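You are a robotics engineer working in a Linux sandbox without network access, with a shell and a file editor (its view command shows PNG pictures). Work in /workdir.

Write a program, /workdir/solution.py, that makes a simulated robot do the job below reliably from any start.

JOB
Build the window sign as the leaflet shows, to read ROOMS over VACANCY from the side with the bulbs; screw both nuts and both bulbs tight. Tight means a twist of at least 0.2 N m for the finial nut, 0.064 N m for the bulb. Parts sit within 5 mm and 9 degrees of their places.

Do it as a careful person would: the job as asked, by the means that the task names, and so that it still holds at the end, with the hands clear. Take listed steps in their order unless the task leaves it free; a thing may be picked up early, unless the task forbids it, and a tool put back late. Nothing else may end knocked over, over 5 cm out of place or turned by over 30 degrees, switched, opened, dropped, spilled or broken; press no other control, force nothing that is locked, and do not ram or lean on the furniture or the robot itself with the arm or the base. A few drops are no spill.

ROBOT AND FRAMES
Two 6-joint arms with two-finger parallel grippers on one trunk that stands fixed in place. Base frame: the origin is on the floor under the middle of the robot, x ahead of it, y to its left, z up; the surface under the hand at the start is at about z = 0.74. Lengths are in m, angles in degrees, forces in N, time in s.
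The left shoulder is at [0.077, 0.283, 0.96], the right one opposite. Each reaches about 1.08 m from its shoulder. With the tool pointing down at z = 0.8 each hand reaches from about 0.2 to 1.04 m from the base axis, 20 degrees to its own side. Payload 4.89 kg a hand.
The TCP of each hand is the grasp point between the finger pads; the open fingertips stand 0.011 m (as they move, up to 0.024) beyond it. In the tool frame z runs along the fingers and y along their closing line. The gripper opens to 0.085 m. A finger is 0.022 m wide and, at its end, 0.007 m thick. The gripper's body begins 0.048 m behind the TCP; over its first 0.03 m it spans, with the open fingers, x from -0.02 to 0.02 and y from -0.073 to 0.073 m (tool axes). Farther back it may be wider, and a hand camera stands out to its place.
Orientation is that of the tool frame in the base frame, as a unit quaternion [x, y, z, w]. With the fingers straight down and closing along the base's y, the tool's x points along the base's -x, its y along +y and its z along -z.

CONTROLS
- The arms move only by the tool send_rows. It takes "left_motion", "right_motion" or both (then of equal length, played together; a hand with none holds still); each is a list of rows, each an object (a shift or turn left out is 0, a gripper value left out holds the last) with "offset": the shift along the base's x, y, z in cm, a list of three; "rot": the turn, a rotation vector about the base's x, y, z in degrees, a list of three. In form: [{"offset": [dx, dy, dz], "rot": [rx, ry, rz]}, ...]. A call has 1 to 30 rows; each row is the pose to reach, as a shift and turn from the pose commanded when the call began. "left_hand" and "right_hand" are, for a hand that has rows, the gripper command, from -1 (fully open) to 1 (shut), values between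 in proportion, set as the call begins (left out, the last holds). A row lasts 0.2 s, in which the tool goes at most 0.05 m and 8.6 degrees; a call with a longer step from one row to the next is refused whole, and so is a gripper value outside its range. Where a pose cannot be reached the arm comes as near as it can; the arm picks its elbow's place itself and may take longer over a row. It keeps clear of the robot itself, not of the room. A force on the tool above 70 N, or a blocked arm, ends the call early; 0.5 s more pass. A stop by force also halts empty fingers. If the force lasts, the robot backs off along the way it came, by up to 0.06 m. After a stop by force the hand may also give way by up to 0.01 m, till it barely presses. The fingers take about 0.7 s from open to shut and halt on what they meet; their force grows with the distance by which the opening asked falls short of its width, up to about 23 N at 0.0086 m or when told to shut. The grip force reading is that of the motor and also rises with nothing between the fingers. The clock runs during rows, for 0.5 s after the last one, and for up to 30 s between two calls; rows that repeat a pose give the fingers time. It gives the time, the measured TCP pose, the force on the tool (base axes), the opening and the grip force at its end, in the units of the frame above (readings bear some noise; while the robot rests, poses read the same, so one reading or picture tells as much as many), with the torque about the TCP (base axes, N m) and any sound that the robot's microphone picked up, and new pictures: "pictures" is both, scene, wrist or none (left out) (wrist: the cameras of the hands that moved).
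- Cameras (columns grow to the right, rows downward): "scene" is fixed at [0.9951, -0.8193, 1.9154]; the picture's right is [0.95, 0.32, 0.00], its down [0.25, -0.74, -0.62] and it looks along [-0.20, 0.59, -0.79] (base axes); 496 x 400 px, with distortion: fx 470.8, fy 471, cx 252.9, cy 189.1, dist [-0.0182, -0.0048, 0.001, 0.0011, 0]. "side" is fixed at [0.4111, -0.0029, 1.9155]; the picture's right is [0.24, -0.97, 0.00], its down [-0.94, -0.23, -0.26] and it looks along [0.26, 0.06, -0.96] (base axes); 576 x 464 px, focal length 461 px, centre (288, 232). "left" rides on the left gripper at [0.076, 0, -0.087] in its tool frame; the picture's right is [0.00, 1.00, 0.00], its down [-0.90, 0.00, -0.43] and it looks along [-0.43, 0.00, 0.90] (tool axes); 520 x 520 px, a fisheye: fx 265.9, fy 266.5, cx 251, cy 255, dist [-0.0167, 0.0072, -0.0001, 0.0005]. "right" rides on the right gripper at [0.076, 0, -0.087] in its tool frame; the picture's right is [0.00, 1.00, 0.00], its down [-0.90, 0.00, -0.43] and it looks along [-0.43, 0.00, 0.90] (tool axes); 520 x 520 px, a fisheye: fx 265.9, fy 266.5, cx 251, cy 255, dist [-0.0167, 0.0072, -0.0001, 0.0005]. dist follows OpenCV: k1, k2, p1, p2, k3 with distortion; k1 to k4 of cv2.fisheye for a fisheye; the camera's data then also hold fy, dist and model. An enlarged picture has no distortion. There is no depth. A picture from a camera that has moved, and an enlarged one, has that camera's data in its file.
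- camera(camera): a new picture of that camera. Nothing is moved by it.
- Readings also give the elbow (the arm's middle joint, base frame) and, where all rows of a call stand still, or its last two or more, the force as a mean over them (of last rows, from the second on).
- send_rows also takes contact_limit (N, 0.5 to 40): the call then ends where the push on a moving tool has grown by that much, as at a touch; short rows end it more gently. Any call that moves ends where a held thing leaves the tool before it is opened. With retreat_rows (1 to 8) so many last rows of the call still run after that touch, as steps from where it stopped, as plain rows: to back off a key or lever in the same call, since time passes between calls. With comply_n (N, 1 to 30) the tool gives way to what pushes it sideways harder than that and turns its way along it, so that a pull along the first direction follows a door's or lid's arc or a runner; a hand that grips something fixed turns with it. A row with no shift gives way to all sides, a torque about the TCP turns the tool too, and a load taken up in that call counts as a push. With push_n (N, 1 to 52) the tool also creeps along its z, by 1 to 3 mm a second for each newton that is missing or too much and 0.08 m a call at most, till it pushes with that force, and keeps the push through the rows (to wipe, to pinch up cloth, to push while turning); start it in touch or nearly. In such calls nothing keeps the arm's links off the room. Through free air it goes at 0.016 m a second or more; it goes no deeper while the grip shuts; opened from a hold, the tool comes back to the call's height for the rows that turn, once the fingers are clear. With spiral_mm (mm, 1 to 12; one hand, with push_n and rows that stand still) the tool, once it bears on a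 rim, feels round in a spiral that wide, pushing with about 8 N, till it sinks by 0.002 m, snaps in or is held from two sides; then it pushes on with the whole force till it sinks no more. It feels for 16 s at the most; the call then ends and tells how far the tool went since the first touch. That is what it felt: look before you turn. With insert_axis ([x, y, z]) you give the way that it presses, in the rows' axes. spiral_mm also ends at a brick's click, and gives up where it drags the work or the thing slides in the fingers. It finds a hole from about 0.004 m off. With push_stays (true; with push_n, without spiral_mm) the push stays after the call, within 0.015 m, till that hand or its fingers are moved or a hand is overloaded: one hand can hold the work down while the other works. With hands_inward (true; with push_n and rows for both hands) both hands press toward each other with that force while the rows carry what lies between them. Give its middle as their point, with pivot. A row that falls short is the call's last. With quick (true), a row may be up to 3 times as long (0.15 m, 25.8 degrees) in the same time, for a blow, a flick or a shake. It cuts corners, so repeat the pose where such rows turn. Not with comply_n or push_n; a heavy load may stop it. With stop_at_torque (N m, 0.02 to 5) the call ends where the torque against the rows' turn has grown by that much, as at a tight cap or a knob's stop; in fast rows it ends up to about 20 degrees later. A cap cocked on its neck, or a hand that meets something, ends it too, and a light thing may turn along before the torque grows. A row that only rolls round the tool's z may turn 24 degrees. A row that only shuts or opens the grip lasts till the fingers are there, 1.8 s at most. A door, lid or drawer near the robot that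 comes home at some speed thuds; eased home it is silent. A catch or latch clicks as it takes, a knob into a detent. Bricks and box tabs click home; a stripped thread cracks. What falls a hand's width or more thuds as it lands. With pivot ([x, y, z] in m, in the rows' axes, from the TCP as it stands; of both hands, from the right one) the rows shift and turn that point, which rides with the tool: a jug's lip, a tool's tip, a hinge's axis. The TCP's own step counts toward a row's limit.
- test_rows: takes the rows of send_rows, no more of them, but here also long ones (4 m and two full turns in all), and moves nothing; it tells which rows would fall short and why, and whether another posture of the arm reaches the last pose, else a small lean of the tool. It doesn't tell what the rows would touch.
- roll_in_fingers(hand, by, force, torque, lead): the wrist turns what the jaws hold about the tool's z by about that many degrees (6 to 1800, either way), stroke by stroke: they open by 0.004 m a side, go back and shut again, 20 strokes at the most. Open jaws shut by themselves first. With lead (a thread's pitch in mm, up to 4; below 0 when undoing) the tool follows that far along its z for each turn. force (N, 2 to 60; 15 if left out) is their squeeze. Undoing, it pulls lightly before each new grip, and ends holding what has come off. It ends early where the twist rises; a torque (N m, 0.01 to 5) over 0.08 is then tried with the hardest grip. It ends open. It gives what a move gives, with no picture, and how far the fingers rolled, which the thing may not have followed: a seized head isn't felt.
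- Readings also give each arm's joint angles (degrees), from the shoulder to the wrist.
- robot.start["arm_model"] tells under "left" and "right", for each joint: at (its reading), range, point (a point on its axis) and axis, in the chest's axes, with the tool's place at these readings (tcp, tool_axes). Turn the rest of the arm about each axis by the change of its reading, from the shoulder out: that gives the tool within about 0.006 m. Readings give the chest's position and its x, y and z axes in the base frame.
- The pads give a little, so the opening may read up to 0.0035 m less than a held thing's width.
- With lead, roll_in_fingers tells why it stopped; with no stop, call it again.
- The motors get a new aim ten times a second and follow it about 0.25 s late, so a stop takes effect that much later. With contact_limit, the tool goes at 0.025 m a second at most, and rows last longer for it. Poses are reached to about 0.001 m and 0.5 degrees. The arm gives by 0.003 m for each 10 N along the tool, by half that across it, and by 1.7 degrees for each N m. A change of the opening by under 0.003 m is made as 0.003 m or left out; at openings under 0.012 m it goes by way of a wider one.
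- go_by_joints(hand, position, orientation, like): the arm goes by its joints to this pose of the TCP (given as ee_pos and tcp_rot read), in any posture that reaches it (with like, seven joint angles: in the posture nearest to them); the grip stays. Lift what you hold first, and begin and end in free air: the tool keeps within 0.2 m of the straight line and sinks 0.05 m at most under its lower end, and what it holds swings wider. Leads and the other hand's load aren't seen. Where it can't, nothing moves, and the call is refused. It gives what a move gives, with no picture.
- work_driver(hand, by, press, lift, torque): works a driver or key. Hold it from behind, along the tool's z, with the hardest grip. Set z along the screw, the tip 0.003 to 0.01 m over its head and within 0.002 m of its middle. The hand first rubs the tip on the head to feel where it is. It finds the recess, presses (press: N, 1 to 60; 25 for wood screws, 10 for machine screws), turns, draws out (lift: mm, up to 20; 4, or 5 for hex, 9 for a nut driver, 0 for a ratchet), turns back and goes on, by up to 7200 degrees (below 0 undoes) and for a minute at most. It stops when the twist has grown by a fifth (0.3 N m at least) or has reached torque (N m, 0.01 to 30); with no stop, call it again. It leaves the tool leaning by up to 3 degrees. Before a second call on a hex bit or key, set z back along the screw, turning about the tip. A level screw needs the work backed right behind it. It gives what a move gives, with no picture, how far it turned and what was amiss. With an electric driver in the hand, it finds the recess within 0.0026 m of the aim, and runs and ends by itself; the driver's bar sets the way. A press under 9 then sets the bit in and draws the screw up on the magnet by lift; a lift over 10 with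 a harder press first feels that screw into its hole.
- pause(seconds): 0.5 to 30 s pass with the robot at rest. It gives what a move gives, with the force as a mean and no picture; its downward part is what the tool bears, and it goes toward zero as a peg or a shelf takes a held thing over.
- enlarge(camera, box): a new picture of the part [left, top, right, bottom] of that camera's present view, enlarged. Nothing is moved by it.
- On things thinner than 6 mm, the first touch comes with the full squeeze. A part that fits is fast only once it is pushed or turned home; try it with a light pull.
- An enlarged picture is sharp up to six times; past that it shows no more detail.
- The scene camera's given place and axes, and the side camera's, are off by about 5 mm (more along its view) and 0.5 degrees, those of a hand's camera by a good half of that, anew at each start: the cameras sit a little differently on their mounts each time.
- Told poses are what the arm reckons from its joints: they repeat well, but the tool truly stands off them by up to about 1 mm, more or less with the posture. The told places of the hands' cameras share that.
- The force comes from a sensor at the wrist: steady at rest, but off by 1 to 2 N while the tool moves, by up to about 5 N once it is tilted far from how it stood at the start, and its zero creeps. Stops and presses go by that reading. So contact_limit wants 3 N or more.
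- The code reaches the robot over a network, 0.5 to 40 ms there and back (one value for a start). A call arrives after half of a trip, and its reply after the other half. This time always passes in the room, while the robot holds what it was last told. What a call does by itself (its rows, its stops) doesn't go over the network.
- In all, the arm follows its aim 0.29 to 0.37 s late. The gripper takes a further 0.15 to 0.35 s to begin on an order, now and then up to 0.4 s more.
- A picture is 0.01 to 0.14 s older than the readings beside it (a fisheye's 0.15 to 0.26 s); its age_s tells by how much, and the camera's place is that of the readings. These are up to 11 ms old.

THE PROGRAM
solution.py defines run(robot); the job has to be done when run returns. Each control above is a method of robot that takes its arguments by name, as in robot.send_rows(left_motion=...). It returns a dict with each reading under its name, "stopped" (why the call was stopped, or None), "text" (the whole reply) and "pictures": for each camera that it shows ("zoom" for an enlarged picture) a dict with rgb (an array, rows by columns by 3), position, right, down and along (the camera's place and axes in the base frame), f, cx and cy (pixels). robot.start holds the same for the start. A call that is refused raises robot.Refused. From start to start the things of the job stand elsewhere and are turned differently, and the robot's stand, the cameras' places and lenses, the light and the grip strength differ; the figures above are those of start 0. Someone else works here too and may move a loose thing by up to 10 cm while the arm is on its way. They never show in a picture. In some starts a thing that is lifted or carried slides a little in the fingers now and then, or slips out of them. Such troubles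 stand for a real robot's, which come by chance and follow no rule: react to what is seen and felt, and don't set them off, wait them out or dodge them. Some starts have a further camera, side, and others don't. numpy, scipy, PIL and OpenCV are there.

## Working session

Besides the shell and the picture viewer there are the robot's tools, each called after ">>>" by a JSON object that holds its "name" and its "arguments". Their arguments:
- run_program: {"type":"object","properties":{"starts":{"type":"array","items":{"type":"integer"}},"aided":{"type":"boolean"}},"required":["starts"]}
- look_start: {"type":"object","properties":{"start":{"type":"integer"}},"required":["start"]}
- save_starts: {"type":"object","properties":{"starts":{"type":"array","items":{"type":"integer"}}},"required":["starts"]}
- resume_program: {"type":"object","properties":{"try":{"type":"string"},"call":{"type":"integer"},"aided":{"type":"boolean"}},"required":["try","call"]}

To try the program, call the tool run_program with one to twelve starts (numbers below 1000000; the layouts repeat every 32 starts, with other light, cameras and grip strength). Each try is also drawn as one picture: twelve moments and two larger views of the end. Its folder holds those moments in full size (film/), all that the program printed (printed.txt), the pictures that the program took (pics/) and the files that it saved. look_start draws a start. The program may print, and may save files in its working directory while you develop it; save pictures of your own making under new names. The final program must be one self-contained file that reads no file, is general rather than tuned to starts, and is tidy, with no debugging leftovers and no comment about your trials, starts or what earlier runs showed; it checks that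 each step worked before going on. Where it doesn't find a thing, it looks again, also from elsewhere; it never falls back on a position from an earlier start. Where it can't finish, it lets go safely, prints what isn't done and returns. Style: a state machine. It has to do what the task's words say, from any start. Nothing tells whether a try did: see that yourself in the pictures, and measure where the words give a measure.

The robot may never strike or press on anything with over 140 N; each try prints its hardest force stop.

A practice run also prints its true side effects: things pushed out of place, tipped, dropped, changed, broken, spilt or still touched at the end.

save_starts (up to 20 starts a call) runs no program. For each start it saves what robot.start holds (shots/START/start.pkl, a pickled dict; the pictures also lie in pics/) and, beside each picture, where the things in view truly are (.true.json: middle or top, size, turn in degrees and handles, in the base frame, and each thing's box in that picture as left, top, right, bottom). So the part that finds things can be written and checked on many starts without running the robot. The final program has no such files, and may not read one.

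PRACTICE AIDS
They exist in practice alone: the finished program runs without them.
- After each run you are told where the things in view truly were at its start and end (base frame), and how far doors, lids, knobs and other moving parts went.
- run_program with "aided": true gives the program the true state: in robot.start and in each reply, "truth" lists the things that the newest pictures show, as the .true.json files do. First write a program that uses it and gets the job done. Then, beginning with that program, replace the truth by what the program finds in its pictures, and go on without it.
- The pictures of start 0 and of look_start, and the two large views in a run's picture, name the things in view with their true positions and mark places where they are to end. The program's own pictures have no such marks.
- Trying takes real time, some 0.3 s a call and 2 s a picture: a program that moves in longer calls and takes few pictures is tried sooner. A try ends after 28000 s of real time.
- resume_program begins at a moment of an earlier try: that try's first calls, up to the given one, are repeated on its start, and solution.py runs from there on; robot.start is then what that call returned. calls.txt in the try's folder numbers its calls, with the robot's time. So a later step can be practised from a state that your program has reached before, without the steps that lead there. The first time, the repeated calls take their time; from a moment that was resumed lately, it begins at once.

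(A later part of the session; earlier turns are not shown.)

```bash
cd /workdir && cat src/c_fit.py
```

```text
# ---------------------------------------------------------------- pictures and edge fitting

CAMERA_LEAN = 25.5
CAMERA = frame((76.5, 0, -87), turn(-CAMERA_LEAN * Y) @ turn(90 * Z))

# Ranges of log(red / green), log(blue / green) and log(brightness), each counted from the grey of the table.
COLOURS = {'cream': [((-0.015, -0.26, -0.6), (0.085, -0.05, 2)), ((-0.06, -0.06, 0.24), (0.04, -0.012, 2)),
                     ((0.4, -0.3, -1.5), (2, 0.3, 0.3))],
           'red': [((0.3, -0.3, -2), (2, 0.3, 0.3))],
           'dark': [((-0.22, -0.25, -4), (-0.025, 0.1, -0.5))],
           'green': [((-0.9, -0.5, -2), (-0.11, -0.08, 0.3))],
           'brown': [((0.15, -0.45, -2), (0.5, 0.1, -0.1))],
           'wood': [((0.13, -0.52, -1.2), (0.27, -0.27, 0.4))],
           'brass': [((0.1, -2.5, -2.5), (0.42, -0.52, -0.35))],
           'orange': [((0.15, -2.5, -0.6), (0.42, -0.55, 0.5))],
           'steel': [((-0.08, -0.06, -2), (0.04, 0.2, -0.5))],
           'ink': [((-1, -1, -4), (1, 1, -0.6))],
           'paper': [((-0.04, -0.06, -0.45), (0.04, 0.06, 2))]}


class Lens:
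    """What is known of a hand camera: its place on the tool and the tint that it gives to the table."""

    def __init__(self):
        self.mount, self.cast = CAMERA, np.zeros(2)

    def learn_cast(self, views):
        tints = np.vstack([view.tints[::4, ::4].reshape(-1, 3) for view in views])
        tints = tints[tints[:, 2] > np.median(tints[:, 2]), :2]
        self.cast = np.median(tints, 0)
        for within in (0.1, 0.05, 0.03):
            self.cast = np.median(tints[length(tints - self.cast) < within], 0)


class View:
    """An enlarged picture of a hand camera, which is a pinhole picture."""

    def __init__(self, picture, lens, width):
        self.rgb, self.lens, self.masks = np.asarray(picture['rgb']), lens, {}
        self.focal, self.centre = picture['f'], np.array([picture['cx'], picture['cy']]) - 0.5
        axes = Rotation.from_matrix(np.c_[picture['right'], picture['down'], picture['along']]).as_matrix()
        self.tool = frame(np.array(picture['position']) * 1000, axes) @ inverse(CAMERA)
        self.hand = Solids(hand_solids(round(width)).rows[:-1]).moved(self.tool).grown(1.0)
        red, green, blue = self.rgb.astype(np.float32).transpose(2, 0, 1)
        tones = np.dstack([(red + green + blue) / 3, 1.5 * (red - green), 1.5 * (blue - green)])
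        self.tones = cv2.GaussianBlur(tones, (0, 0), 0.7)
        self.size = np.array(self.rgb.shape[1::-1])
        self.grain = 0.7 * np.median(length(self.tones[::4, 2:] - self.tones[::4, :-2])) + 0.2

    @property
    def pose(self):
        return self.tool @ self.lens.mount

    @property
    def eye(self):
        return self.pose[:3, 3]

    def tints(self):
        red, green, blue = np.log(cv2.GaussianBlur(self.rgb.astype(np.float32), (0, 0), 1.0) + 4).transpose(2, 0, 1)
        return np.dstack([red - green, blue - green, (red + green + blue) / 3])

    def grey(self):
        """The tints of the table in this picture; the usual exposure stands in where it shows little table."""
        tints = self.tints[::4, ::4].reshape(-1, 3)
        table = tints[(length(tints[:, :2] - self.lens.cast) < 0.025) & (tints[:, 2] > 4.6), 2]
        return np.r_[self.lens.cast, np.median(np.r_[table, np.full(300, 5.15)])]

    def edge_field(self):
        """The direction of the edge at each pixel as a doubled angle, fading where there is none."""
        dx, dy = (cv2.Sobel(self.tones, -1, *order, scale=0.25 / self.grain) for order in ((1, 0), (0, 1)))
        xx, yy, xy = dot(dx, dx), dot(dy, dy), dot(dx, dy)
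        field = np.dstack([xx - yy, 2 * xy]) / (xx + yy + 40)[..., None]
        return cv2.GaussianBlur(field.astype(np.float32), (0, 0), 0.8)

    def shows(self, colour, pixels):
        if colour not in self.masks:
            ranges = [cv2.inRange(self.tints, low + self.grey, high + self.grey) for low, high in COLOURS[colour]]
            self.masks[colour] = np.max(ranges, 0)
        return self.sample(self.masks[colour], pixels) / 255

    def depth(self, points):
        return (points - self.eye) @ self.pose[:3, 2]

    def project(self, points):
        local = carry(inverse(self.pose), points)
        return local[..., :2] / np.maximum(local[..., 2:], 1.0) * self.focal + self.centre

    def inside(self, pixels, margin=3):
        return ((pixels >= margin) & (pixels < self.size - 1 - margin)).all(-1)

    def sees(self, points, others=None, margin=3):
        seen = self.inside(self.project(points), margin)
        cover = self.hand if others is None else Solids.join([self.hand, others])
        seen[seen] = ~cover.hide(points[seen], self.eye)
        return seen

    def scale(self, point):
        """Pixels to a millimetre at this point."""
        return self.focal / max(self.depth(point), 20.0)

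    @staticmethod
    def sample(image, pixels):
        flat = np.clip(pixels, -1, 4000).astype(np.float32).reshape(-1, 2)
        padded = np.pad(flat, ((0, 256 - len(flat) % 256), (0, 0))).reshape(-1, 256, 2)
        values = cv2.remap(image, padded, None, cv2.INTER_LINEAR, borderMode=cv2.BORDER_REPLICATE)
        return values.reshape((-1,) + image.shape[2:])[:len(flat)].reshape(pixels.shape[:-1] + image.shape[2:])

    def find_edges(self, pixels, normals, reach):
        """The offset along each normal of the best step in tone, and that step's size over the grain."""
        steps = np.arange(-int(reach) - 2, int(reach) + 3, 1.0)
        sideways = np.array([-1.5, 0, 1.5])[:, None, None, None] * (normals[:, ::-1] * (1, -1))[:, None]
        profile = self.sample(self.tones, pixels[:, None] + steps[:, None] * normals[:, None] + sideways).mean(0)
        slope = length(profile[:, 2:] - profile[:, :-2]) / self.grain
        before, here, after = slope[:, :-2], slope[:, 1:-1], slope[:, 2:]
        merit = np.sqrt(here) * np.exp(-0.7 * (steps[2:-2] / reach) ** 2) * (here >= before) * (here >= after)
        pick = np.arange(len(pixels)), merit.argmax(1)
        bend = np.minimum(before[pick] - 2 * here[pick] + after[pick], -1e-6)
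        offset = steps[2:-2][pick[1]] + np.clip(0.5 * (before[pick] - after[pick]) / bend, -0.5, 0.5)
        return offset, here[pick] * (merit[pick] > 0)


class Trace:
    """Where the edges of a model lie in one picture, against where its pose puts them."""

    def __init__(self, shape, pose, view, others, reach, most=500):
        points, along, weight, outward = shape.outline(carry(inverse(pose), view.eye))
        scale = view.scale(carry(pose, shape.middle))
        points, along = carry(pose, points), along @ pose[:3, :3].T
        keep = np.flatnonzero(view.inside(view.project(points)))
        keep = keep[::max(int(2.5 / scale), len(keep) // most + 1)]
        keep = keep[view.sees(points[keep], others)]
        self.view, self.points, self.weight = view, points[keep], weight[keep]
        self.limb = length(outward[keep]) > 0
        self.pixels = view.project(self.points)
        self.normals = unit(view.project(self.points + 0.1 * along[keep]) - self.pixels)[:, ::-1] * (1, -1)
        self.normals[dot(view.project(self.points + outward[keep] @ pose[:3, :3].T) - self.pixels, self.normals) < 0] *= -1
        self.reach = max(reach * scale, 2.5)
        self.offset, contrast = view.find_edges(self.pixels, self.normals, self.reach)
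        self.found = np.clip((contrast - 2.0) / 2.0, 0, 1)
        self.pull = np.stack([dot(view.project(self.points + 0.1 * axis) - self.pixels, self.normals) / 0.1
                              for axis in (X, Y, Z)], -1)
        self.slack = max(1.2, 0.3 * scale)

    def motion(self, about):
        """Pixels along each normal for a shift (mm) and a turn (degrees) of the model about a point."""
        return np.c_[self.pull, np.radians(np.cross(self.points - about, self.pull))]

    def trust(self, misfit):
        return self.weight * self.found / (1 + (misfit / (0.25 * self.reach)) ** 2) ** 2 / (4 * self.slack ** 2)

    def agreement(self):
        """The weight of the edges that lie where they should, and of all."""
        weight = self.weight * np.where(self.limb, 1.0, 0.5)
        return np.array([(weight * self.found * (np.abs(self.offset) < self.slack)).sum(), weight.sum()])


def solve_step(rows, traces, stiffness, drift):
    """One robust least-squares step against the traces, with springs toward the first guess."""
    step = np.zeros(len(drift))
    for strictness in (0.1, 0.4, 1, 1, 1):
        matrix, target = stiffness.copy(), -stiffness @ drift
        for motion, trace in zip(rows, traces):
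            trust = trace.trust((trace.offset - motion @ step) * strictness)
            matrix += motion.T @ (trust[:, None] * motion)
            target += motion.T @ (trust * trace.offset)
        step = np.linalg.solve(matrix, target)
    return step


def nudged(pose, step, about):
    return frame(about + step[:3]) @ frame(rot=turn(step[3:])) @ frame(-about) @ pose


RESTING = (30, 30, 0.2, 0.02, 0.02, 30)
FREE = (10, 10, 10, 10, 10, 10)


def fit(shape, guess, views, others=None, give=RESTING, reaches=(3, 2, 1.2, 0.7, 0.5), axes=np.eye(3)):
    """The pose whose edges match the views best, and the share of edges that match.

    give is how far the pose is expected to be off the guess, as shifts along and turns about the axes.
    """
    basis = np.kron(np.eye(2), axes)
    stiffness = basis @ np.diag(np.array(give, float) ** -2) @ basis.T
    pose = guess
    for reach in reaches:
        middle = carry(pose, shape.middle)
        traces = [Trace(shape, pose, view, others, reach) for view in views]
        drift = np.r_[middle - carry(guess, shape.middle), turn_of(pose @ inverse(guess))]
        pose = nudged(pose, solve_step([trace.motion(middle) for trace in traces], traces, stiffness, drift), middle)
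    return pose, match(shape, pose, views, others)


def match(shape, pose, views, others=None):
    good, total = sum((Trace(shape, pose, view, others, 0.5).agreement() for view in views), np.zeros(2))
    return good / (total + 3)


def scan(shape, guess, views, others, shifts, turns):
    """The pose, of those that are shifted and turned about the thing's middle so, whose outline lies best."""
    middle, best = carry(guess, shape.middle), (-np.inf, guess)
    for vector in turns:
        pose, score, total = nudged(guess, np.r_[0, 0, 0, vector], middle), np.zeros(len(shifts)), 3.0
        for view in views:
            trace = Trace(shape, pose, view, others, 0.5, 120)
            pixels, normals = view.project(trace.points + shifts[:, None]), trace.normals
            doubled = np.c_[normals[:, 0] ** 2 - normals[:, 1] ** 2, 2 * normals.prod(1)]
            within, beyond = (view.shows(shape.colour, pixels + side * normals) for side in (-3, 3))
            score += (dot(view.sample(view.edge_field, pixels), doubled) + 0.5 * (within - beyond) * trace.limb) @ trace.weight
            total += trace.weight.sum()
        best = max(best, (score.max() / total, shifted(pose, shifts[score.argmax()])), key=lambda one: one[0])
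    return best[1]


def level_shifts(reach, pitch=1.5):
    span = pitch * np.arange(-int(reach / pitch), int(reach / pitch) + 1)
    return grid(span, span, [0])


def tumble(shape, guess, views, others):
    """Like fit, for a thing that may be tilted any way and a good bit off the guess."""
    span, tilts = np.arange(-9, 9.1, 1.5), min(np.degrees(5 / shape.radius), 6) * np.arange(-4, 5)
    pose = scan(shape, guess, views, others, grid(span, span, span), grid(tilts, tilts, [0]))
    pose = scan(shape, pose, views, others, grid(span, span, span) / 3, np.outer(tilts / 2, Z))
    return fit(shape, pose, views, others, FREE, (2.5, 1.5, 1, 0.7, 0.5))


def fit_mount(foot, lens, views):
    """From views of the foot from all round: the share of edges that match, the foot's pose and the camera's mount."""
    shape, lens.mount = SHAPES['foot'], CAMERA
    stiffness = np.diag(np.array([30, 30, 0.05, 0.01, 0.01, 10, 3, 3, 3, 0.4, 0.4, 0.4]) ** -2.0)
    for reach in (13.5, 6, 2.5, 2, 1.5, 1, 0.7, 0.5, 0.5):
        traces, rows = [], []
        for view in views:
            seen = foot
            if reach > 3:
                seen = scan(shape, foot, [view], None, level_shifts(reach), np.outer((-0.6, 0, 0.6), Z))
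            trace = Trace(shape, seen, view, None, min(reach, 2.5))
            trace.offset += dot(trace.pixels - view.project(carry(foot @ inverse(seen), trace.points)), trace.normals)
            traces.append(trace)
            of_camera = -trace.motion(view.eye) @ np.kron(np.eye(2), view.tool[:3, :3])
            rows.append(np.c_[trace.motion(foot[:3, 3]), of_camera])
        drift = np.r_[np.zeros(6), lens.mount[:3, 3] - CAMERA[:3, 3], turn_of(lens.mount @ inverse(CAMERA))]
        step = solve_step(rows, traces, stiffness, drift)
        foot, lens.mount = nudged(foot, step[:6], foot[:3, 3]), nudged(lens.mount, step[6:], lens.mount[:3, 3])
    return match(shape, foot, views), foot, lens.mount
```

```bash
cd /workdir && cat src/d_search.py src/e_motion.py
```

```text
# ---------------------------------------------------------------- finding things

HOLDERS = ('rack', 'stand', 'holder')


class Thing:
    """Something on the table or, once it has a seat, on the foot."""

    def __init__(self, kind, pose):
        self.kind, self.shape, self.pose = kind, SHAPES[kind], pose
        self.letter, self.seat, self.home, self.setbacks, self.moves = None, None, None, 0, 0

    @property
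    def solids(self):
        return self.shape.solids.moved(self.pose)

    @property
    def hull(self):
        return carry(self.pose, self.shape.hull)

    @property
    def middle(self):
        return carry(self.pose, self.shape.middle)


def solids_of(things):
    return Solids.join([thing.solids for thing in things])


def resting(kind, rotation=(0, 0, 0), height=0.0):
    """The pose of a thing that is turned so and has its middle over the origin and its lowest point at a height."""
    shape, pose = SHAPES[kind], frame(rot=turn(rotation))
    middle = carry(pose, shape.middle)
    return shifted(pose, (-middle[0], -middle[1], TABLE + height - carry(pose, shape.hull)[:, 2].min()))


# How each kind is looked for: as it is laid out, and then also as it may have fallen.
LAID_OUT = {kind: [resting(kind)] for kind in SHAPES}
LAID_OUT.update(tile=[resting('tile'), resting('tile', height=6)], board=[resting('board', height=8)],
                bulb=[resting('bulb', 92 * X)])
SIDES = {'tile': (0 * X, 90 * X, 90 * Y), 'pillar': (0 * X, 90 * X), 'bulb': (92 * X,), 'nut': (0 * X, 90 * X, 128 * X),
         'rail': (0 * X, 90 * X, 180 * X), 'board': (0 * X, 90 * X)}
LEANING = {'tile': (45 * X, 45 * Y), 'pillar': (50 * X,), 'bulb': (55 * X, 125 * X), 'nut': (),
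           'rail': (6 * Y, 15 * Y), 'board': (20 * X, 55 * X)}
PERCHES = {'tile': (92,), 'pillar': (), 'bulb': (), 'nut': (114,), 'rail': (94, 113), 'board': (114,)}
FALLEN = {kind: [resting(kind, side, height) for side in sides for height in (0, 16, FOOT_TOP) + PERCHES[kind]]
          + [resting(kind, side, height) for side in LEANING[kind] for height in (0, FOOT_TOP)]
          for kind, sides in SIDES.items()}


def tilt_of(pose):
    return angle(pose[:3, 2], Z)


def rests_of(kind):
    """Every way in which a part can be put down on the table, the most upright first."""
    sides = {tuple(sign * side + 0) for side in SIDES[kind] for sign in (1, -1)}
    return [resting(kind, side) for side in sorted(sides, key=lambda side: (length(side), side))]


class Votes:
    """For level layers over a patch of the table, the share of the views that show a colour at each spot."""

    def __init__(self, views, low, high, pitch):
        self.views, self.pitch, self.layers = views, pitch, {}
        xs, ys = (np.arange(a, b, pitch) for a, b in zip(low, high))
        self.spots = grid(xs, ys, [0]).reshape(len(xs), len(ys), 3)

    def layer(self, colour, height):
        if (colour, height) not in self.layers:
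            shown, seen = np.zeros((2,) + self.spots.shape[:2], np.float32)
            for view in self.views:
                pixels = view.project(self.spots + height * Z)
                inside = view.inside(pixels)
                seen += inside
                shown[inside] += view.shows(colour, pixels[inside])
            self.layers[colour, height] = shown / (seen + 0.5)
        return self.layers[colour, height]

    def mean(self, colour, points):
        """The mean vote at the points, for each shift of them over the patch."""
        cells, spacing = np.round(points[:, :2] / self.pitch).astype(int), 2.5 * self.pitch
        heights, size, total = np.round(points[:, 2] / spacing) * spacing, np.abs(cells).max(), 0
        for height in np.unique(heights):
            kernel = np.zeros((2 * size + 1, 2 * size + 1), np.float32)
            np.add.at(kernel, tuple(cells[heights == height].T + size), 1 / len(points))
            total = total + cv2.filter2D(self.layer(colour, height), -1, kernel, borderType=cv2.BORDER_CONSTANT)
        return total

    def score(self, shape, pose):
        """High where the thing's colours are seen on it and its main colour is not seen beside it."""
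        skin, normals = carry(pose, shape.skin), shape.skin_normals @ pose[:3, :3].T
        colours = [colour for colour in np.unique(shape.skin_colours) if colour in COLOURS]
        weights = [0.4 if colour in ('brass', 'steel') and colour != shape.colour else 1.0 for colour in colours]
        on = [self.mean(colour, skin[(shape.skin_colours == colour) & (normals[:, 2] > -0.5)]) for colour in colours]
        beside = (skin + 9 * normals)[(shape.skin_colours == shape.colour) & (np.abs(normals[:, 2]) < 0.45)]
        return np.average(on, 0, weights) - (0.7 * self.mean(shape.colour, beside) if len(beside) else 0)

    def proposals(self, shape, rest, yaws):
        """Likely poses of a thing that rests so, with their scores."""
        turned = [frame(rot=turn(yaw * Z)) @ rest for yaw in yaws]
        best, which = np.full(self.spots.shape[:2], -1.0), np.zeros(self.spots.shape[:2], int)
        for index, pose in enumerate(turned):
            score = self.score(shape, pose)
            best, which = np.maximum(score, best), np.where(score > best, index, which)
        peaks = np.argwhere((best == ndimage.maximum_filter(best, 7)) & (best > 0.08))
        return [(best[i, j], shifted(turned[which[i, j]], self.spots[i, j])) for i, j in peaks]


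def colour_share(shape, pose, views, others):
    """How much of the skin that the views should show has the thing's main colour."""
    main = shape.skin_colours == shape.colour
    skin, normals = carry(pose, shape.skin[main]), shape.skin_normals[main] @ pose[:3, :3].T
    shown = []
    for view in views:
        facing = skin[dot(normals, unit(view.eye - skin)) > 0.3]
        facing = facing[::len(facing) // 150 + 1]
        shown.append(view.shows(shape.colour, view.project(facing[view.sees(facing, others)])))
    return np.concatenate(shown).sum() / (sum(map(len, shown)) + 3)


def overlaps(thing, others, leeway=0.0):
    """Whether the thing would cut into other things; a part may stand in a wooden holder, and a tile in a pocket."""
    for other in others:
        near = length(thing.middle - other.middle) < thing.shape.radius + other.shape.radius
        if near and (thing.kind in HOLDERS) == (other.kind in HOLDERS):
            depth = 8 if (thing.kind, other.kind) == ('tile', 'foot') else 2.5 + leeway * (thing.kind != other.kind)
            if any(one.solids.distance(np.vstack([two.hull, two.solids.middle])).min() < -depth
                   for one, two in ((thing, other), (other, thing))):
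                return True
    return False


def hovers(thing, others, by):
    """Whether the thing's lower half is more than so far from the table and from all other things."""
    hull = thing.hull[thing.hull[:, 2] <= thing.middle[2]]
    under = solids_of(others).near(thing.middle, thing.shape.radius + 30)
    return min(hull[:, 2].min() - TABLE, under.distance(hull).min()) > by


def levelled(thing, others):
    """The thing's pose, set flat on the table if it nearly is so and has nothing else to lean on."""
    up, hull = thing.pose[2, :3], thing.hull
    axis = np.abs(up).argmax()
    if thing.kind == 'bulb' or abs(up[axis]) < 0.99 or hull[:, 2].min() > TABLE + 3 or others.distance(hull).min() < 3:
        return thing.pose
    pose = nudged(thing.pose, np.r_[0, 0, 0, swing(thing.pose[:3, axis] * np.sign(up[axis]), Z)], thing.middle)
    return shifted(pose, (TABLE - carry(pose, thing.shape.hull)[:, 2].min()) * Z)


def yaw_steps(shape, rest, spacing):
    """Yaws that move the thing's rim by about the spacing; a single one for a round thing that stands."""
    if len(shape.sides) and not shape.sides[:, 6].any() and abs(rest[2, 2]) > 0.99:
        return np.zeros(1)
    radius = length(carry(rest, shape.hull)[:, :2]).max()
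    return np.linspace(0, 360, int(2 * np.pi * radius / spacing) + 1, endpoint=False)


def confirm(kind, guess, views, known, askew=False):
    """The thing fitted from a rough guess, and how well the views bear it out (0 to 1)."""
    thing = Thing(kind, guess)
    shape, others = thing.shape, solids_of(known).near(thing.middle, thing.shape.radius + 250)
    probes = thing.hull[::len(thing.hull) // 40 + 1]
    merit = [view.sees(probes, others).mean() * view.scale(thing.middle) ** 0.5 for view in views]
    views = [views[index] for index in np.argsort(merit)[::-1][:5] if merit[index] > 0.15]
    if not views:
        return thing, 0.0
    yaws = yaw_steps(shape, shifted(guess, -thing.middle), 2.5)
    yaws = (yaws + 180) % 360 - 180
    turns = yaws[np.argsort(np.abs(yaws))[:9 if kind != 'bulb' else None], None] * Z
    thing.pose = scan(shape, guess, views, others, level_shifts(12 if shape.radius > 60 else 7.5), turns)
    thing.pose, agreement = (tumble(shape, thing.pose, views[:3], others) if askew else
                             fit(shape, thing.pose, views, others, reaches=(2.5, 1.5, 1, 0.7)))
    return thing, agreement * min(colour_share(shape, thing.pose, views, others) / 0.5, 1.0)


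def table_top(views):
    """The near and the far corner of the part of the table on which things can stand."""
    votes = Votes(views, (300, -900), (1400, 900), 6.0)
    patches, _ = ndimage.label(votes.layer('paper', TABLE) > 0.6)
    spots = votes.spots[patches == np.bincount(patches[patches > 0], minlength=1).argmax(), :2]
    return np.percentile(spots, 0.3, 0) + (-20, 40), np.percentile(spots, 99.7, 0) - (50, 40)


def find(kind, count, views, known, rests, low, high, least=0.5):
    """The things of a kind that the views bear out best between two corners, up to a count, beside the known ones."""
    shape, fallen = SHAPES[kind], rests is FALLEN.get(kind)
    votes = Votes(views, low - shape.radius, high + shape.radius, 6.0 if shape.radius > 60 else 3.0)
    proposals = [(score, Thing(kind, pose)) for rest in rests
                 for score, pose in votes.proposals(shape, rest, yaw_steps(shape, rest, 2.5 * votes.pitch))]
    guesses = (thing.pose for _, thing in sorted(proposals, key=lambda proposal: -proposal[0])
               if ((low < thing.middle[:2]) & (thing.middle[:2] < high)).all()
               and not overlaps(thing, known, 4.0 * fallen) and not hovers(thing, known, 10))
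    trials = [confirm(kind, guess, views, known) for guess in itertools.islice(guesses, 2 * count + 3 + len(rests))]
    trials.sort(key=lambda trial: -trial[1])
    if fallen and trials and trials[0][1] < 0.85:
        trials += [confirm(kind, thing.pose, views, known, askew=True) for thing, quality in trials[:4] if quality > 0.1]
    found = []
    for thing, quality in sorted(trials, key=lambda trial: -trial[1]):
        if quality > least and len(found) < count and not overlaps(thing, known + found) and not hovers(thing, known, 10):
            dbg('  found', kind, thing.middle, turn_of(thing.pose), quality, tru(thing))
            found.append(thing)
    if not found: dbg('  short of', kind, [(t.middle.round(), round(q, 2)) for t, q in sorted(trials, key=lambda trial: -trial[1])[:3]])
    return found


def right_way_round(thing, views, others):
    """Of the thing's pose and its half turns, the one for which most edges speak and fewest against."""
    def evidence(pose):
        good, total = sum(Trace(thing.shape, pose, view, others, 0.5, most=10000).agreement() for view in views)
        return good - 0.6 * total

    turned = [fit(thing.shape, spun(thing.pose, thing.shape, 180 * axis), views, others, (1, 1, 1, 1, 1, 1), (1.2, 0.6))[0]
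              for axis in (X, Y, Z)]
    best = max(turned, key=evidence)
    dbg('  round', evidence(thing.pose), [evidence(pose) for pose in turned])
    return best if evidence(best) > evidence(thing.pose) + 0.1 * abs(evidence(best)) + 3 else thing.pose


def is_gone(thing, views, others):
    """Whether the views show the thing's place, and not the thing in it."""
    probes = thing.hull[::len(thing.hull) // 40 + 1]
    views = [view for view in views if view.sees(probes, others).mean() > 0.6]
    return bool(views) and fit(thing.shape, thing.pose, views, others, (3, 3, 0.5, 1, 1, 3), (3, 2, 1))[1] < 0.35


# ---------------------------------------------------------------- reading

def arc(start, end):
    turns = np.radians(np.linspace(start, end, 24))
    return np.c_[12 * np.cos(turns), 15.4 * np.sin(turns)]


def lettering(*strokes):
    """A tile's face with these strokes on it, at four pixels to the millimetre."""
    face = np.zeros((4 * 64, 4 * 64), np.float32)
    cv2.polylines(face, [np.int32(4 * (np.array(stroke) + 32)) for stroke in strokes], False, 1, 23)
    return face


LETTERS = {'V': lettering([(-11.5, 15), (0, -15.5), (11.5, 15)]),
           'A': lettering([(-11.5, -15.5), (0, 15), (11.5, -15.5)], [(-8, -6.5), (8, -6.5)]),
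           'C': lettering(arc(38, 322)),
           'N': lettering([(-11, -15.5), (-11, 15), (11, -15.5), (11, 15)]),
           'Y': lettering([(-11.5, 15), (0, -1), (11.5, 15)], [(0, -1), (0, -15.5)]),
           'O': lettering(arc(0, 360))}
Reading = collections.namedtuple('Reading', 'rank error letter vector drawn')


def spun(pose, shape, vector):
    """The pose after a turn of the thing about its own middle and axes."""
    return pose @ frame(shape.middle) @ frame(rot=turn(vector)) @ frame(-shape.middle)


def face_evidence(pose, spots, colour, views, others):
    """For spots on the two faces of a flat thing: each sighting's spot, line of sight, worth and colour."""
    sightings = [np.zeros((0, 8))]
    for view, side in itertools.product(views, (-1, 1)):
        face, eye = spots * (1, side, 1), carry(inverse(pose), view.eye)
        facing = side * unit(eye - face.mean(0))[1]
        if facing > 0.12:
            face = face[view.sees(carry(pose, face), others)]
            worth = min(facing * view.scale(pose[:3, 3]), 1.0) * facing / len(spots)
            shown = view.shows(colour, view.project(carry(pose, face)))
            sightings.append(np.c_[face, face - eye, np.full(len(face), worth), shown])
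    sightings = np.vstack(sightings)
    return sightings[:, :3], sightings[:, 3:6], sightings[:, 6], sightings[:, 7]


def read_tile(tile, views, others, letters, least=0.35):
    """Turn the tile's pose so that its letter is in front and upright; gives the letter, or None if in doubt."""
    spots = grid(np.arange(-18, 19), [7.7], np.arange(11, 54))
    spots, sights, worth, red = face_evidence(tile.pose, spots, 'red', views, others)
    raised = spots + np.array([0, 0.8, 1.6])[:, None, None] * sights / np.abs(sights[:, 1:2])
    readings = []
    for doubt, vector in enumerate((0 * Z, 180 * Z, 180 * Y, 180 * X)):
        local = (raised - tile.shape.middle) @ turn(vector)
        for letter in sorted(letters):
            drawn = View.sample(LETTERS[letter], 4 * (local[..., ::2] + 32)).max(0) * (local[0, :, 1] < 0)
            error = worth @ np.abs(drawn - red)
            readings.append(Reading(error + 0.02 * doubt * (worth @ drawn + 1e-3), error, letter, vector, drawn))
    _, error, letter, vector, drawn = min(readings, key=lambda reading: reading.rank)
    lead = min([(rival.error - error) / (worth @ np.abs(drawn - rival.drawn) + 0.005)
                for rival in readings if rival.letter != letter], default=1.0)
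    dbg('  read', letter, vector, lead, error / (worth @ drawn + 1e-6))
    if lead < least or error >= 0.8 * worth @ drawn:
        letter, vector = None, min(readings[:2 * len(letters)], key=lambda reading: reading.rank).vector
    tile.pose = spun(tile.pose, tile.shape, vector)
    return letter


def read_board(board, views, others):
    """Turn the board's pose so that its lettering is in front; tells whether a face was seen well enough."""
    spots = grid(np.arange(-75, 76, 2), [4.5], np.arange(22, 49, 2))
    spots, _, worth, pale = face_evidence(board.pose, spots, 'cream', views, others)
    votes = worth * np.sign(spots[:, 1]) * (0.15 - pale)
    if votes.sum() < 0:
        board.pose = spun(board.pose, board.shape, 180 * Z)
    dbg('  board side', votes.sum(), worth.sum())
    return abs(votes.sum()) > 0.02


# ---------------------------------------------------------------- the arms

DOWN = np.diag([-1.0, 1.0, -1.0])
UPPER_ARM, FOREARM, WRIST_OFFSET, WRIST_LINK, TOOL_LENGTH = 425.0, 392.0, 134.0, 100.0, 242.0
OPEN = 85.0


class Setback(Exception):
    """A step did not go as planned."""


def tool_rotation(yaw, lean=(0, 0, 0)):
    return turn(lean) @ turn(yaw * Z) @ DOWN


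def yaw_and_lean(pose):
    lean = swing(-Z, pose[:3, 2])
    return heading((turn(-lean) @ pose[:3, :3] @ DOWN)[:, 0]), lean


class Arm:
    """One arm with its gripper and camera; readings is shared by both and holds the newest reply."""

    def __init__(self, robot, name, readings):
        self.robot, self.name, self.readings = robot, name, readings
        self.side = 1 if name == 'left' else -1
        self.shoulder = 1000 * np.add(readings['chest position'], robot.start['arm_model'][name]['point'][0])
        self.fisheye, self.lens = robot.start['pictures'][name], Lens()
        self.aim, self.rest, self.other = self.pose, frame((400, 560 * self.side, 1100), DOWN), None
        self.load, self.grasp, self.span, self.slid, self.likeness = None, None, 0.0, False, 1.0

    def reading(self, key):
        return np.array(self.readings[f'{self.name}_{key}'], float)

    @property
    def pose(self):
        return frame(1000 * self.reading('ee_pos'), Rotation.from_quat(self.reading('tcp_rot')).as_matrix())

    @property
    def width(self):
        return 1000 * float(self.reading('gripper_width'))

    @property
    def body(self):
        """The hand with what it holds, in the tool frame."""
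        load = [self.load.shape.solids.moved(self.grasp)] if self.load else []
        return Solids.join([hand_solids(round(self.width))] + load)

    @property
    def holds(self):
        """Whether the fingers still have their load between them."""
        return self.width > 0.6 * self.span

    def take(self, load, tool):
        """Note a load that has just been gripped by a tool pose in the load's frame."""
        self.load, self.grasp, self.span, self.slid, self.likeness = load, inverse(tool), self.width, False, 1.0

    def balls(self):
        """Middles and radii of balls that wrap the arm where it waits: at rest, or where it is if it holds a thing."""
        tool = self.aim if self.load else self.rest
        joints = np.vstack([carry(tool, -120 * Z), (self.solve(tool) or self.solve(self.rest))[2], self.shoulder])
        links = np.vstack([np.linspace(a, b, 6) for a, b in zip(joints, joints[1:])])
        corners = carry(tool, self.body.corners)
        held = carry(tool @ self.grasp, self.load.shape.skin[::9]) if self.load else corners[:1]
        return np.vstack([links, corners, held]), np.r_[np.full(len(links), 70), np.full(len(corners) + len(held), 30)]

    def solve(self, pose):
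        """The elbow's bend, the wrist's roll and the arm's joints as points; None if out of reach."""
        wrist = pose[:3, 3] - TOOL_LENGTH * pose[:3, 2] - self.shoulder
        span = np.hypot(wrist[0], wrist[1])
        if span < 260:
            return None
        bearing = np.arctan2(wrist[1], wrist[0]) + np.arcsin(self.side * WRIST_OFFSET / span)
        out, across = np.array([np.cos(bearing), np.sin(bearing), 0]), np.array([-np.sin(bearing), np.cos(bearing), 0])
        local = np.array([out, across, Z]) @ pose[:3, :3] @ DOWN
        pitch, roll = np.arctan2(local[0, 2], local[2, 2]), np.degrees(np.arctan2(local[1, 0], local[1, 1]))
        inner = wrist - WRIST_LINK * (np.cos(pitch) * out - np.sin(pitch) * Z)
        forearm_end = inner + self.side * WRIST_OFFSET * across
        cosine = (forearm_end @ forearm_end - UPPER_ARM ** 2 - FOREARM ** 2) / (2 * UPPER_ARM * FOREARM)
        if not -0.85 < cosine < 0.98 or abs(local[1, 2]) > 0.94 or abs(pitch) > 1.5 or abs(roll) > 170:
            return None
        bend = np.arccos(cosine)
        rise = np.arctan2(forearm_end @ out, forearm_end[2]) - np.arctan2(FOREARM * np.sin(bend), UPPER_ARM + FOREARM * cosine)
        elbow = UPPER_ARM * (np.sin(rise) * out + np.cos(rise) * Z)
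        return np.degrees(bend), roll, self.shoulder + np.array([wrist, inner, forearm_end, elbow])

    def straight(self, start, goal, step=40.0, sweep=8.0):
        """Poses along a straight line, with the wrist turning the way that its joint allows."""
        (yaw, lean), (goal_yaw, goal_lean) = yaw_and_lean(start), yaw_and_lean(goal)
        change = (goal_yaw - yaw + 180) % 360 - 180
        ends = self.solve(start), self.solve(goal)
        if None not in ends:
            bearings = [heading(joints[2] - self.shoulder) + roll for _, roll, joints in ends]
            change += 360 * round((bearings[1] - bearings[0] - change) / 360)
        way = goal[:3, 3] - start[:3, 3]
        count = int(max(length(way) / step, (abs(change) + length(goal_lean - lean)) / sweep)) + 1
        return [frame(start[:3, 3] + way * share, tool_rotation(yaw + change * share, lean + (goal_lean - lean) * share))
                for share in np.arange(1, count + 1) / count]

    def call(self, control, **arguments):
        try:
            reply = getattr(self.robot, control)(**arguments)
        except self.robot.Refused as refusal:
            raise Setback(str(refusal)) from refusal
        self.readings.update(reply)
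        return reply

    def follow(self, poses, width=None, **options):
        """Send the poses as rows; gives the reason if the arm was stopped on the way."""
        if width is not None:
            options[f'{self.name}_hand'] = float(np.clip(1 - 2 * width / OPEN, -1, 1))
        while poses:
            part, poses = poses[:20], poses[20:]
            options[f'{self.name}_motion'] = [{'offset': ((pose[:3, 3] - self.aim[:3, 3]) / 10).tolist(),
                                               'rot': turn_of(pose @ inverse(self.aim)).tolist()} for pose in part]
            stopped = self.call('send_rows', **options)['stopped']
            self.aim = part[-1]
            if stopped or length(self.aim[:3, 3] - self.pose[:3, 3]) > 3:
                self.aim = self.pose
                poses = poses and self.straight(self.aim, poses[0]) + poses[1:]
            if stopped:
                return stopped
        return None

    def move(self, goal, step=40.0, rest=0, **options):
        return self.follow(self.straight(self.aim, goal, step) + [goal] * rest, **options)

    def grip(self, width, rows=5):
        return self.follow([self.aim] * rows, width)

    def look(self, points, margin=6.0):
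        """An enlarged picture that holds the points with a margin round them."""
        camera = self.pose @ self.lens.mount
        local = carry(inverse(camera), np.reshape(points, (-1, 3)))
        off_axis = np.radians(np.minimum(angle(local, Z), 42))
        pixels = unit(local[:, :2]) * off_axis[:, None] * self.fisheye['f'] + (self.fisheye['cx'], self.fisheye['cy'])
        low, high = pixels.min(0), pixels.max(0)
        half = np.clip((high - low).max() / 2 + margin * self.fisheye['f'] / length(local).mean(), 43, 170)
        size = np.array(self.fisheye['rgb'].shape[1::-1])
        centre = np.clip((low + high) / 2, half + 40, size - half - 40)
        box = [int(edge) for edge in np.r_[centre - half, centre + half]]
        return View(self.robot.enlarge(camera=self.name, box=box)['pictures']['zoom'], self.lens, self.width)

    def watching(self, point, distance, yaw, slant, lead=12.0):
        """The tool pose whose camera sees the point from a distance, slanted off the vertical toward a heading."""
        rotation = turn(yaw * Z) @ turn((CAMERA_LEAN - lead - slant) * Y) @ DOWN
        sight = turn(yaw * Z) @ turn(-slant * Y) @ -Z
        return frame(point - distance * sight - rotation @ CAMERA[:3, 3], rotation)
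```

```bash
cd /workdir && cat src/f_space.py src/g_plan.py
```

```text
# ---------------------------------------------------------------- room to move

AMPLE = 30.0
ABOVE_LOOSE_THINGS = TABLE + 100.0
SHELF_AND_CHEST = Solids([Solids.row((900, -2000, 1330), (2000, 2000, 2000)), Solids.row((-200, -420, 0), (150, 420, 980))])


class Space:
    """The room that these things, the furniture and the other arm leave to an arm."""

    def __init__(self, things, floor=ABOVE_LOOSE_THINGS):
        self.floor, self.balls = floor, functools.cache(Arm.balls)
        self.solids = solids_of(things)
        self.points = np.vstack([np.zeros((1, 3))] + [thing.hull for thing in things])
        self.tree = cKDTree(self.points)
        self.wall = max([1130.0] + [thing.middle[0] + 60 for thing in things])

    def gap(self, body, pose):
        """The distance from the things to these solids, which ride on the pose."""
        low, high = body.corners.min(0) - AMPLE, body.corners.max(0) + AMPLE
        local = carry(inverse(pose), self.points)
        near = local[((local > low) & (local < high)).all(1)]
        if not len(near):
            return AMPLE
        around = self.solids.near(carry(pose, (low + high) / 2), length(high - low) / 2)
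        return min(body.distance(near).min(), around.distance(carry(pose, body.corners)).min(), AMPLE)

    def room(self, arm, tool, body, floor=TABLE):
        """The least distance of the arm and of the body that rides on its tool; below zero out of reach."""
        posture = arm.solve(tool)
        if posture is None:
            return -AMPLE
        joints, corners = posture[2], carry(tool, body.corners)
        links = np.vstack([np.linspace(a, b, 6) for a, b in zip(joints, joints[1:])])
        middles, radii = self.balls(arm.other)
        clear = min(links[:, 2].min() - TABLE, SHELF_AND_CHEST.distance(links).min(), self.tree.query(links)[0].min(),
                    (cdist(links, middles) - radii).min()) - 65
        clear = min(clear, corners[:, 2].min() - floor, self.wall - corners[:, 0].max(), corners[:, 0].min() - 200,
                    (cdist(corners, middles) - radii).min())
        return clear if clear < 0 else min(clear, self.gap(body, tool))

    def route(self, arm, goal):
        """Poses that lead up from where the hand is, across, and down to the goal; None if there is no free way."""
        body, ends = arm.body, (arm.aim, goal)
        needed = min([self.room(arm, pose, body) for pose in ends] + [8.0]) - 2.0

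        def free(one, two, floor=TABLE, margin=needed):
            return all(self.room(arm, pose, body, floor) > margin for pose in arm.straight(one, two, 20.0))

        def lifted(pose, extra, share=1.0):
            return shifted(pose, share * max(self.floor + extra - carry(pose, body.corners)[:, 2].min(), 0) * Z)

        def risen(pose):
            ups = (lifted(pose, 20, share) for share in (1, 0.7, 0.4))
            return next((up for up in ups if arm.solve(up) and free(pose, up)), pose)

        def aloft(up, extra, inward):
            way = unit((arm.shoulder - up[:3, 3]) * (1, 1, 0))
            for aside, bearing in [(0, 0), *itertools.product((40, 90), (0, 45, -45, 90, -90, 180))]:
                top = shifted(lifted(up, extra), inward * way + aside * turn(bearing * Z) @ way)
                if self.room(arm, top, body, self.floor - 15) > 15 and free(up, top):
                    return top
            return None

        ups = [risen(pose) for pose in ends]
        for inward, extra in itertools.product((0, 120, 250), (20, 50, 90, 140, 200)):
            one, two = (aloft(up, extra, inward) for up in ups)
            if one is not None and two is not None and free(one, two, self.floor - 15, 15.0):
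                stops = [arm.aim, ups[0], one, two, ups[1], goal]
                return [pose for a, b in zip(stops, stops[1:]) if not np.allclose(a, b) for pose in arm.straight(a, b)]
        return None

    def viewpoints(self, arm, points, toward, distance):
        """Tool poses that show the points, best first: the camera lies from them nearest to a direction."""
        centre, now = points.mean(0), yaw_and_lean(arm.aim)[0]
        probes = points[::len(points) // 24 + 1]
        options = []
        for yaw, slant, scale in grid(np.arange(0, 360, 20), (-36, -24, -12, 0, 12, 24, 36, 48, 60), (1.0, 0.8, 1.2)):
            pose = arm.watching(centre, distance * scale, yaw, slant)
            eye, posture = carry(pose, CAMERA[:3, 3]), arm.solve(pose)
            if posture is not None and posture[0] > 20 and abs(posture[1]) < 160:
                cost = (angle(eye - centre, toward) + 0.15 * angle(pose[:3, 2], -Z) + 40 * abs(scale - 1)
                        + 0.02 * abs((yaw - now + 180) % 360 - 180) + 0.1 * max(-arm.side * eye[1] - 100, 0))
                options.append((cost, eye, pose))
        options.sort(key=lambda option: option[0])
        cover = Solids(self.solids.rows[self.solids.gaps(probes).mean(1) > 0])
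        if arm.other.load:
            cover = Solids.join([cover, hand_solids(round(arm.other.width)).moved(arm.other.aim)])
        chosen = []
        for cost, eye, pose in options:
            if len(chosen) >= 3 and cost > sorted(score for score, _ in chosen)[2]:
                break
            if self.room(arm, pose, arm.body, self.floor - 15) > 20:
                chosen.append((cost + 100 * cover.hide(probes, eye).mean(), pose))
        return sorted(chosen, key=lambda option: option[0])[:3]


# ---------------------------------------------------------------- ways to hold things

ROUND = ('bulb', 'nut', 'pillar')
FLAT, LONG = ('tile', 'board'), ('rail', 'board')
FINGER_ROOM, HAND_ROOM, HOVER, STAND_OFF = 14.0, 4.0, 45.0, 120.0

# Where the pads may close on each kind: a point, the closing line, the width there and a cost.
PINCHES = {'tile': [((0, 0, 44), Y, 13.0, 0), ((0, 0, 34), X, 40.0, 30), ((0, 0, 20), Y, 13.0, 40),
                    ((0, 0, 50), X, 40.0, 50), ((0, 0, 14), X, 40.0, 50)]
           + [((x, 0, 32), Z, 64.0, 60 + abs(x)) for x in (-12, 0, 12)],
           'bulb': [((0, 0, 30), Y, 25.0, 0), ((0, 0, 6), Y, 11.6, 80)],
           'pillar': [((0, 0, 44), Y, 20.9, 0), ((0, 0, 33), Z, 66.0, 80)],
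           'nut': [((0, 0, 7), Y, 26.9, 0)],
           'rail': [((x, 0, 10), line, width, abs(x) + cost) for x in (-50, 0, 50) for line, width, cost in ((Y, 32.0, 0), (Z, 20.0, 40))],
           'board': [((0, 0, 54), Y, 8.0, 0)] + [((x, 0, 36.5), Z, 73.0, 60) for x in (-48, 48)] + [((0, 0, 38), Z, 76.0, 70)],
           'foot': [((0, POST_Y, 35), Y, 23.8, 0)]}

# How far beyond such a point the fingertips may go, with a cost; and a pad in square millimetres, from its tip.
DEPTHS = {8: 0, 4: 1, 2: 4, 0: 10, -4: 20}
PAD = grid(np.arange(-10.5, 11), [0], np.arange(-29.5, 0))

Grip = collections.namedtuple('Grip', 'tool width cost')
Move = collections.namedtuple('Move', 'cost arm start grip goal')


def open_hand(width):
    return hand_solids(round(min(width + FINGER_ROOM, OPEN)))


@functools.cache
def grips(kind):
    """The tool poses, in the thing's frame, at which the hand fits round it."""
    shape, found = SHAPES[kind], []
    for point, line, width, cost in PINCHES[kind]:
        sides = (line,) if kind in ROUND else (line, -line)
        for closing, lean, beyond in itertools.product(sides, range(0, 360, 15), DEPTHS):
            along = turn(lean * closing) @ (-Y if line is Z else -Z)
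            tool = frame(point + (beyond - tip_reach(width)) * along, np.c_[np.cross(closing, along), closing, along])
            hand, pad = open_hand(width).moved(tool), carry(tool, PAD + tip_reach(width) * Z)
            if (min(hand.distance(shape.hull).min(), shape.solids.distance(hand.corners).min()) > 1.5
                    and np.sum(shape.solids.distance(pad) < 0) > 70):
                found.append(Grip(tool, width, cost + DEPTHS[beyond]))
    return found


def twins(kind, pose):
    """The poses in which a thing is no different from this one."""
    shape, poses = SHAPES[kind], [pose]
    if kind in ROUND:
        poses = [spun(pose, shape, (heading(pose[2]) + spin) * Z) for spin in range(0, 360, 15)]
    if kind in ('pillar', 'rail'):
        poses += [spun(one, shape, 180 * (X if kind == 'pillar' else Z)) for one in poses]
    return np.array(poses)


class Holds:
    """What it costs an arm to have each of some grips on a thing at a pose, and to rise from there."""

    def __init__(self, arm, kind, pose, options, space, rise=HOVER):
        self.arm, self.options, self.space, self.rise, self.known = arm, options, space, rise, {}
        self.poses = twins(kind, pose)
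        self.tools = self.poses[None] @ np.array([grip.tool for grip in options])[:, None]
        x_up, y_up, z_up, height = np.moveaxis(self.tools[..., 2, :], -1, 0)
        widths = np.array([[grip.width] for grip in options])
        tips = height + tip_reach(widths) * z_up - 11 * np.abs(x_up) - (widths / 2 + 7) * np.abs(y_up)
        lean = np.degrees(np.arccos(np.clip(-z_up, -1, 1)))
        self.bounds = 0.3 * lean + 0.004 * lean ** 2 + 60 * np.abs(y_up) + 12 * np.maximum(-x_up, 0)
        self.bounds[(lean > 63) | (tips < TABLE + 1.4) | (np.abs(y_up) > 0.72)] = np.inf

    def strain(self, tool, width):
        """The added cost of a tool pose that is near the end of the arm's reach or near other things."""
        postures = [self.arm.solve(shifted(tool, rise * Z)) for rise in (0, self.rise)]
        if None in postures:
            return np.inf
        room = self.space.room(self.arm, tool, open_hand(width), TABLE - 15)
        if room < HAND_ROOM or carry(tool, open_hand(width).corners[16:])[:, 2].min() < TABLE + 3:
            return np.inf
        bend, roll = min(posture[0] for posture in postures), abs(postures[0][1])
        return 3 * max(14 - room, 0) + max(30 - bend, 0) + 0.02 * roll + max(roll - 150, 0)

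    def best(self, index):
        """The least cost of a grip, and the twin of the pose for which it has that cost."""
        if index not in self.known:
            best = (np.inf, None)
            for twin in np.argsort(self.bounds[index]):
                if self.bounds[index, twin] >= best[0]:
                    break
                cost = self.bounds[index, twin] + self.strain(self.tools[index, twin], self.options[index].width)
                best = min(best, (cost, self.poses[twin]), key=lambda option: option[0])
            self.known[index] = best
        return self.known[index]


def cheapest(moves):
    return min((move for move in moves if move), key=lambda move: move.cost, default=None)


def best_move(start, goal):
    """The cheapest way for one arm to take a thing from one set of holds to another, or None."""
    extra = np.array([grip.cost for grip in start.options])
    bounds, best = start.bounds.min(1) + goal.bounds.min(1) + extra, None
    for index in np.argsort(bounds):
        if bounds[index] >= (best.cost if best else np.inf):
            break
        if start.best(index)[0] < np.inf and goal.best(index)[0] < np.inf:
            (taking, taken), (leaving, left) = start.best(index), goal.best(index)
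            best = cheapest([best, Move(taking + leaving + extra[index], start.arm, taken, start.options[index], left)])
    return best


def exchange(giver, grip, kind, space):
    """A pose in the air at which the other hand can take a part by a more upright grip, with that grip; or None."""
    def overturn(grip):
        return angle(grip.tool[:3, 2], -Z)

    held = open_hand(grip.width).moved(grip.tool)
    for other in sorted(grips(kind), key=lambda other: overturn(other) + other.cost):
        one, two = grip.tool[:3, 2], other.tool[:3, 2]
        hand = open_hand(other.width).moved(other.tool)
        if (overturn(other) > overturn(grip) - 40 or not 60 < angle(one, two) < 110
                or min(hand.distance(held.corners).min(), held.distance(hand.corners).min()) < 5):
            continue
        down, across = unit(one + two), giver.side * unit(two - one)
        for yaw, x in itertools.product((0, 25, -25), (620, 540, 700)):
            rotation = turn(yaw * Z) @ np.array([np.cross(down, across), across, -down])
            pose = frame((x, 0, TABLE + 290) - rotation @ SHAPES[kind].middle, rotation)
            if all(space.room(arm, pose @ each.tool @ frame(-back * Z), open_hand(each.width), space.floor) > 10
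                   for arm, each in ((giver, grip), (giver.other, other)) for back in (0, STAND_OFF)):
                return pose, other
    return None


def free_poses(rest, kind, space, table, near):
    """Poses of a thing that rests so on clear parts of the table, the clearest and nearest first."""
    shape, (low, high) = SHAPES[kind], table
    spots = grid(np.arange(low[0] + 100, 860, 15), np.arange(-480, 481, 15), [TABLE + 8])
    merit = np.minimum(space.solids.distance(spots), 90) - 0.04 * length(spots - near) - 0.03 * np.abs(spots[:, 1])
    for _ in range(8):
        spot = spots[merit.argmax()]
        merit[length(spots - spot) < 70] = -np.inf
        for yaw in yaw_steps(shape, rest, 1e-3 + length(carry(rest, shape.hull)[:, :2]).max() * np.pi / 5.9):
            pose = frame(spot * (1, 1, 0), turn(yaw * Z)) @ rest
            hull = carry(pose, shape.hull)[:, :2]
            if (hull > low + 35).all() and (hull < high).all() and space.gap(shape.solids, pose) > 20:
                yield pose


def turning_room(arm, point, width, space):
    """The widest range of yaws, highest first, through which the upright hand can turn with its TCP at a point."""
    runs = [[]]
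    for yaw in range(360, -360, -10):
        tool = frame(point, tool_rotation(yaw))
        posture = arm.solve(shifted(tool, HOVER * Z))
        free = posture and abs(posture[1]) < 160 and space.room(arm, tool, open_hand(width)) > 3
        if not free or len(runs[-1]) == 15:
            runs.append([])
        if free:
            runs[-1].append(yaw)
    return max(runs, key=len)
```

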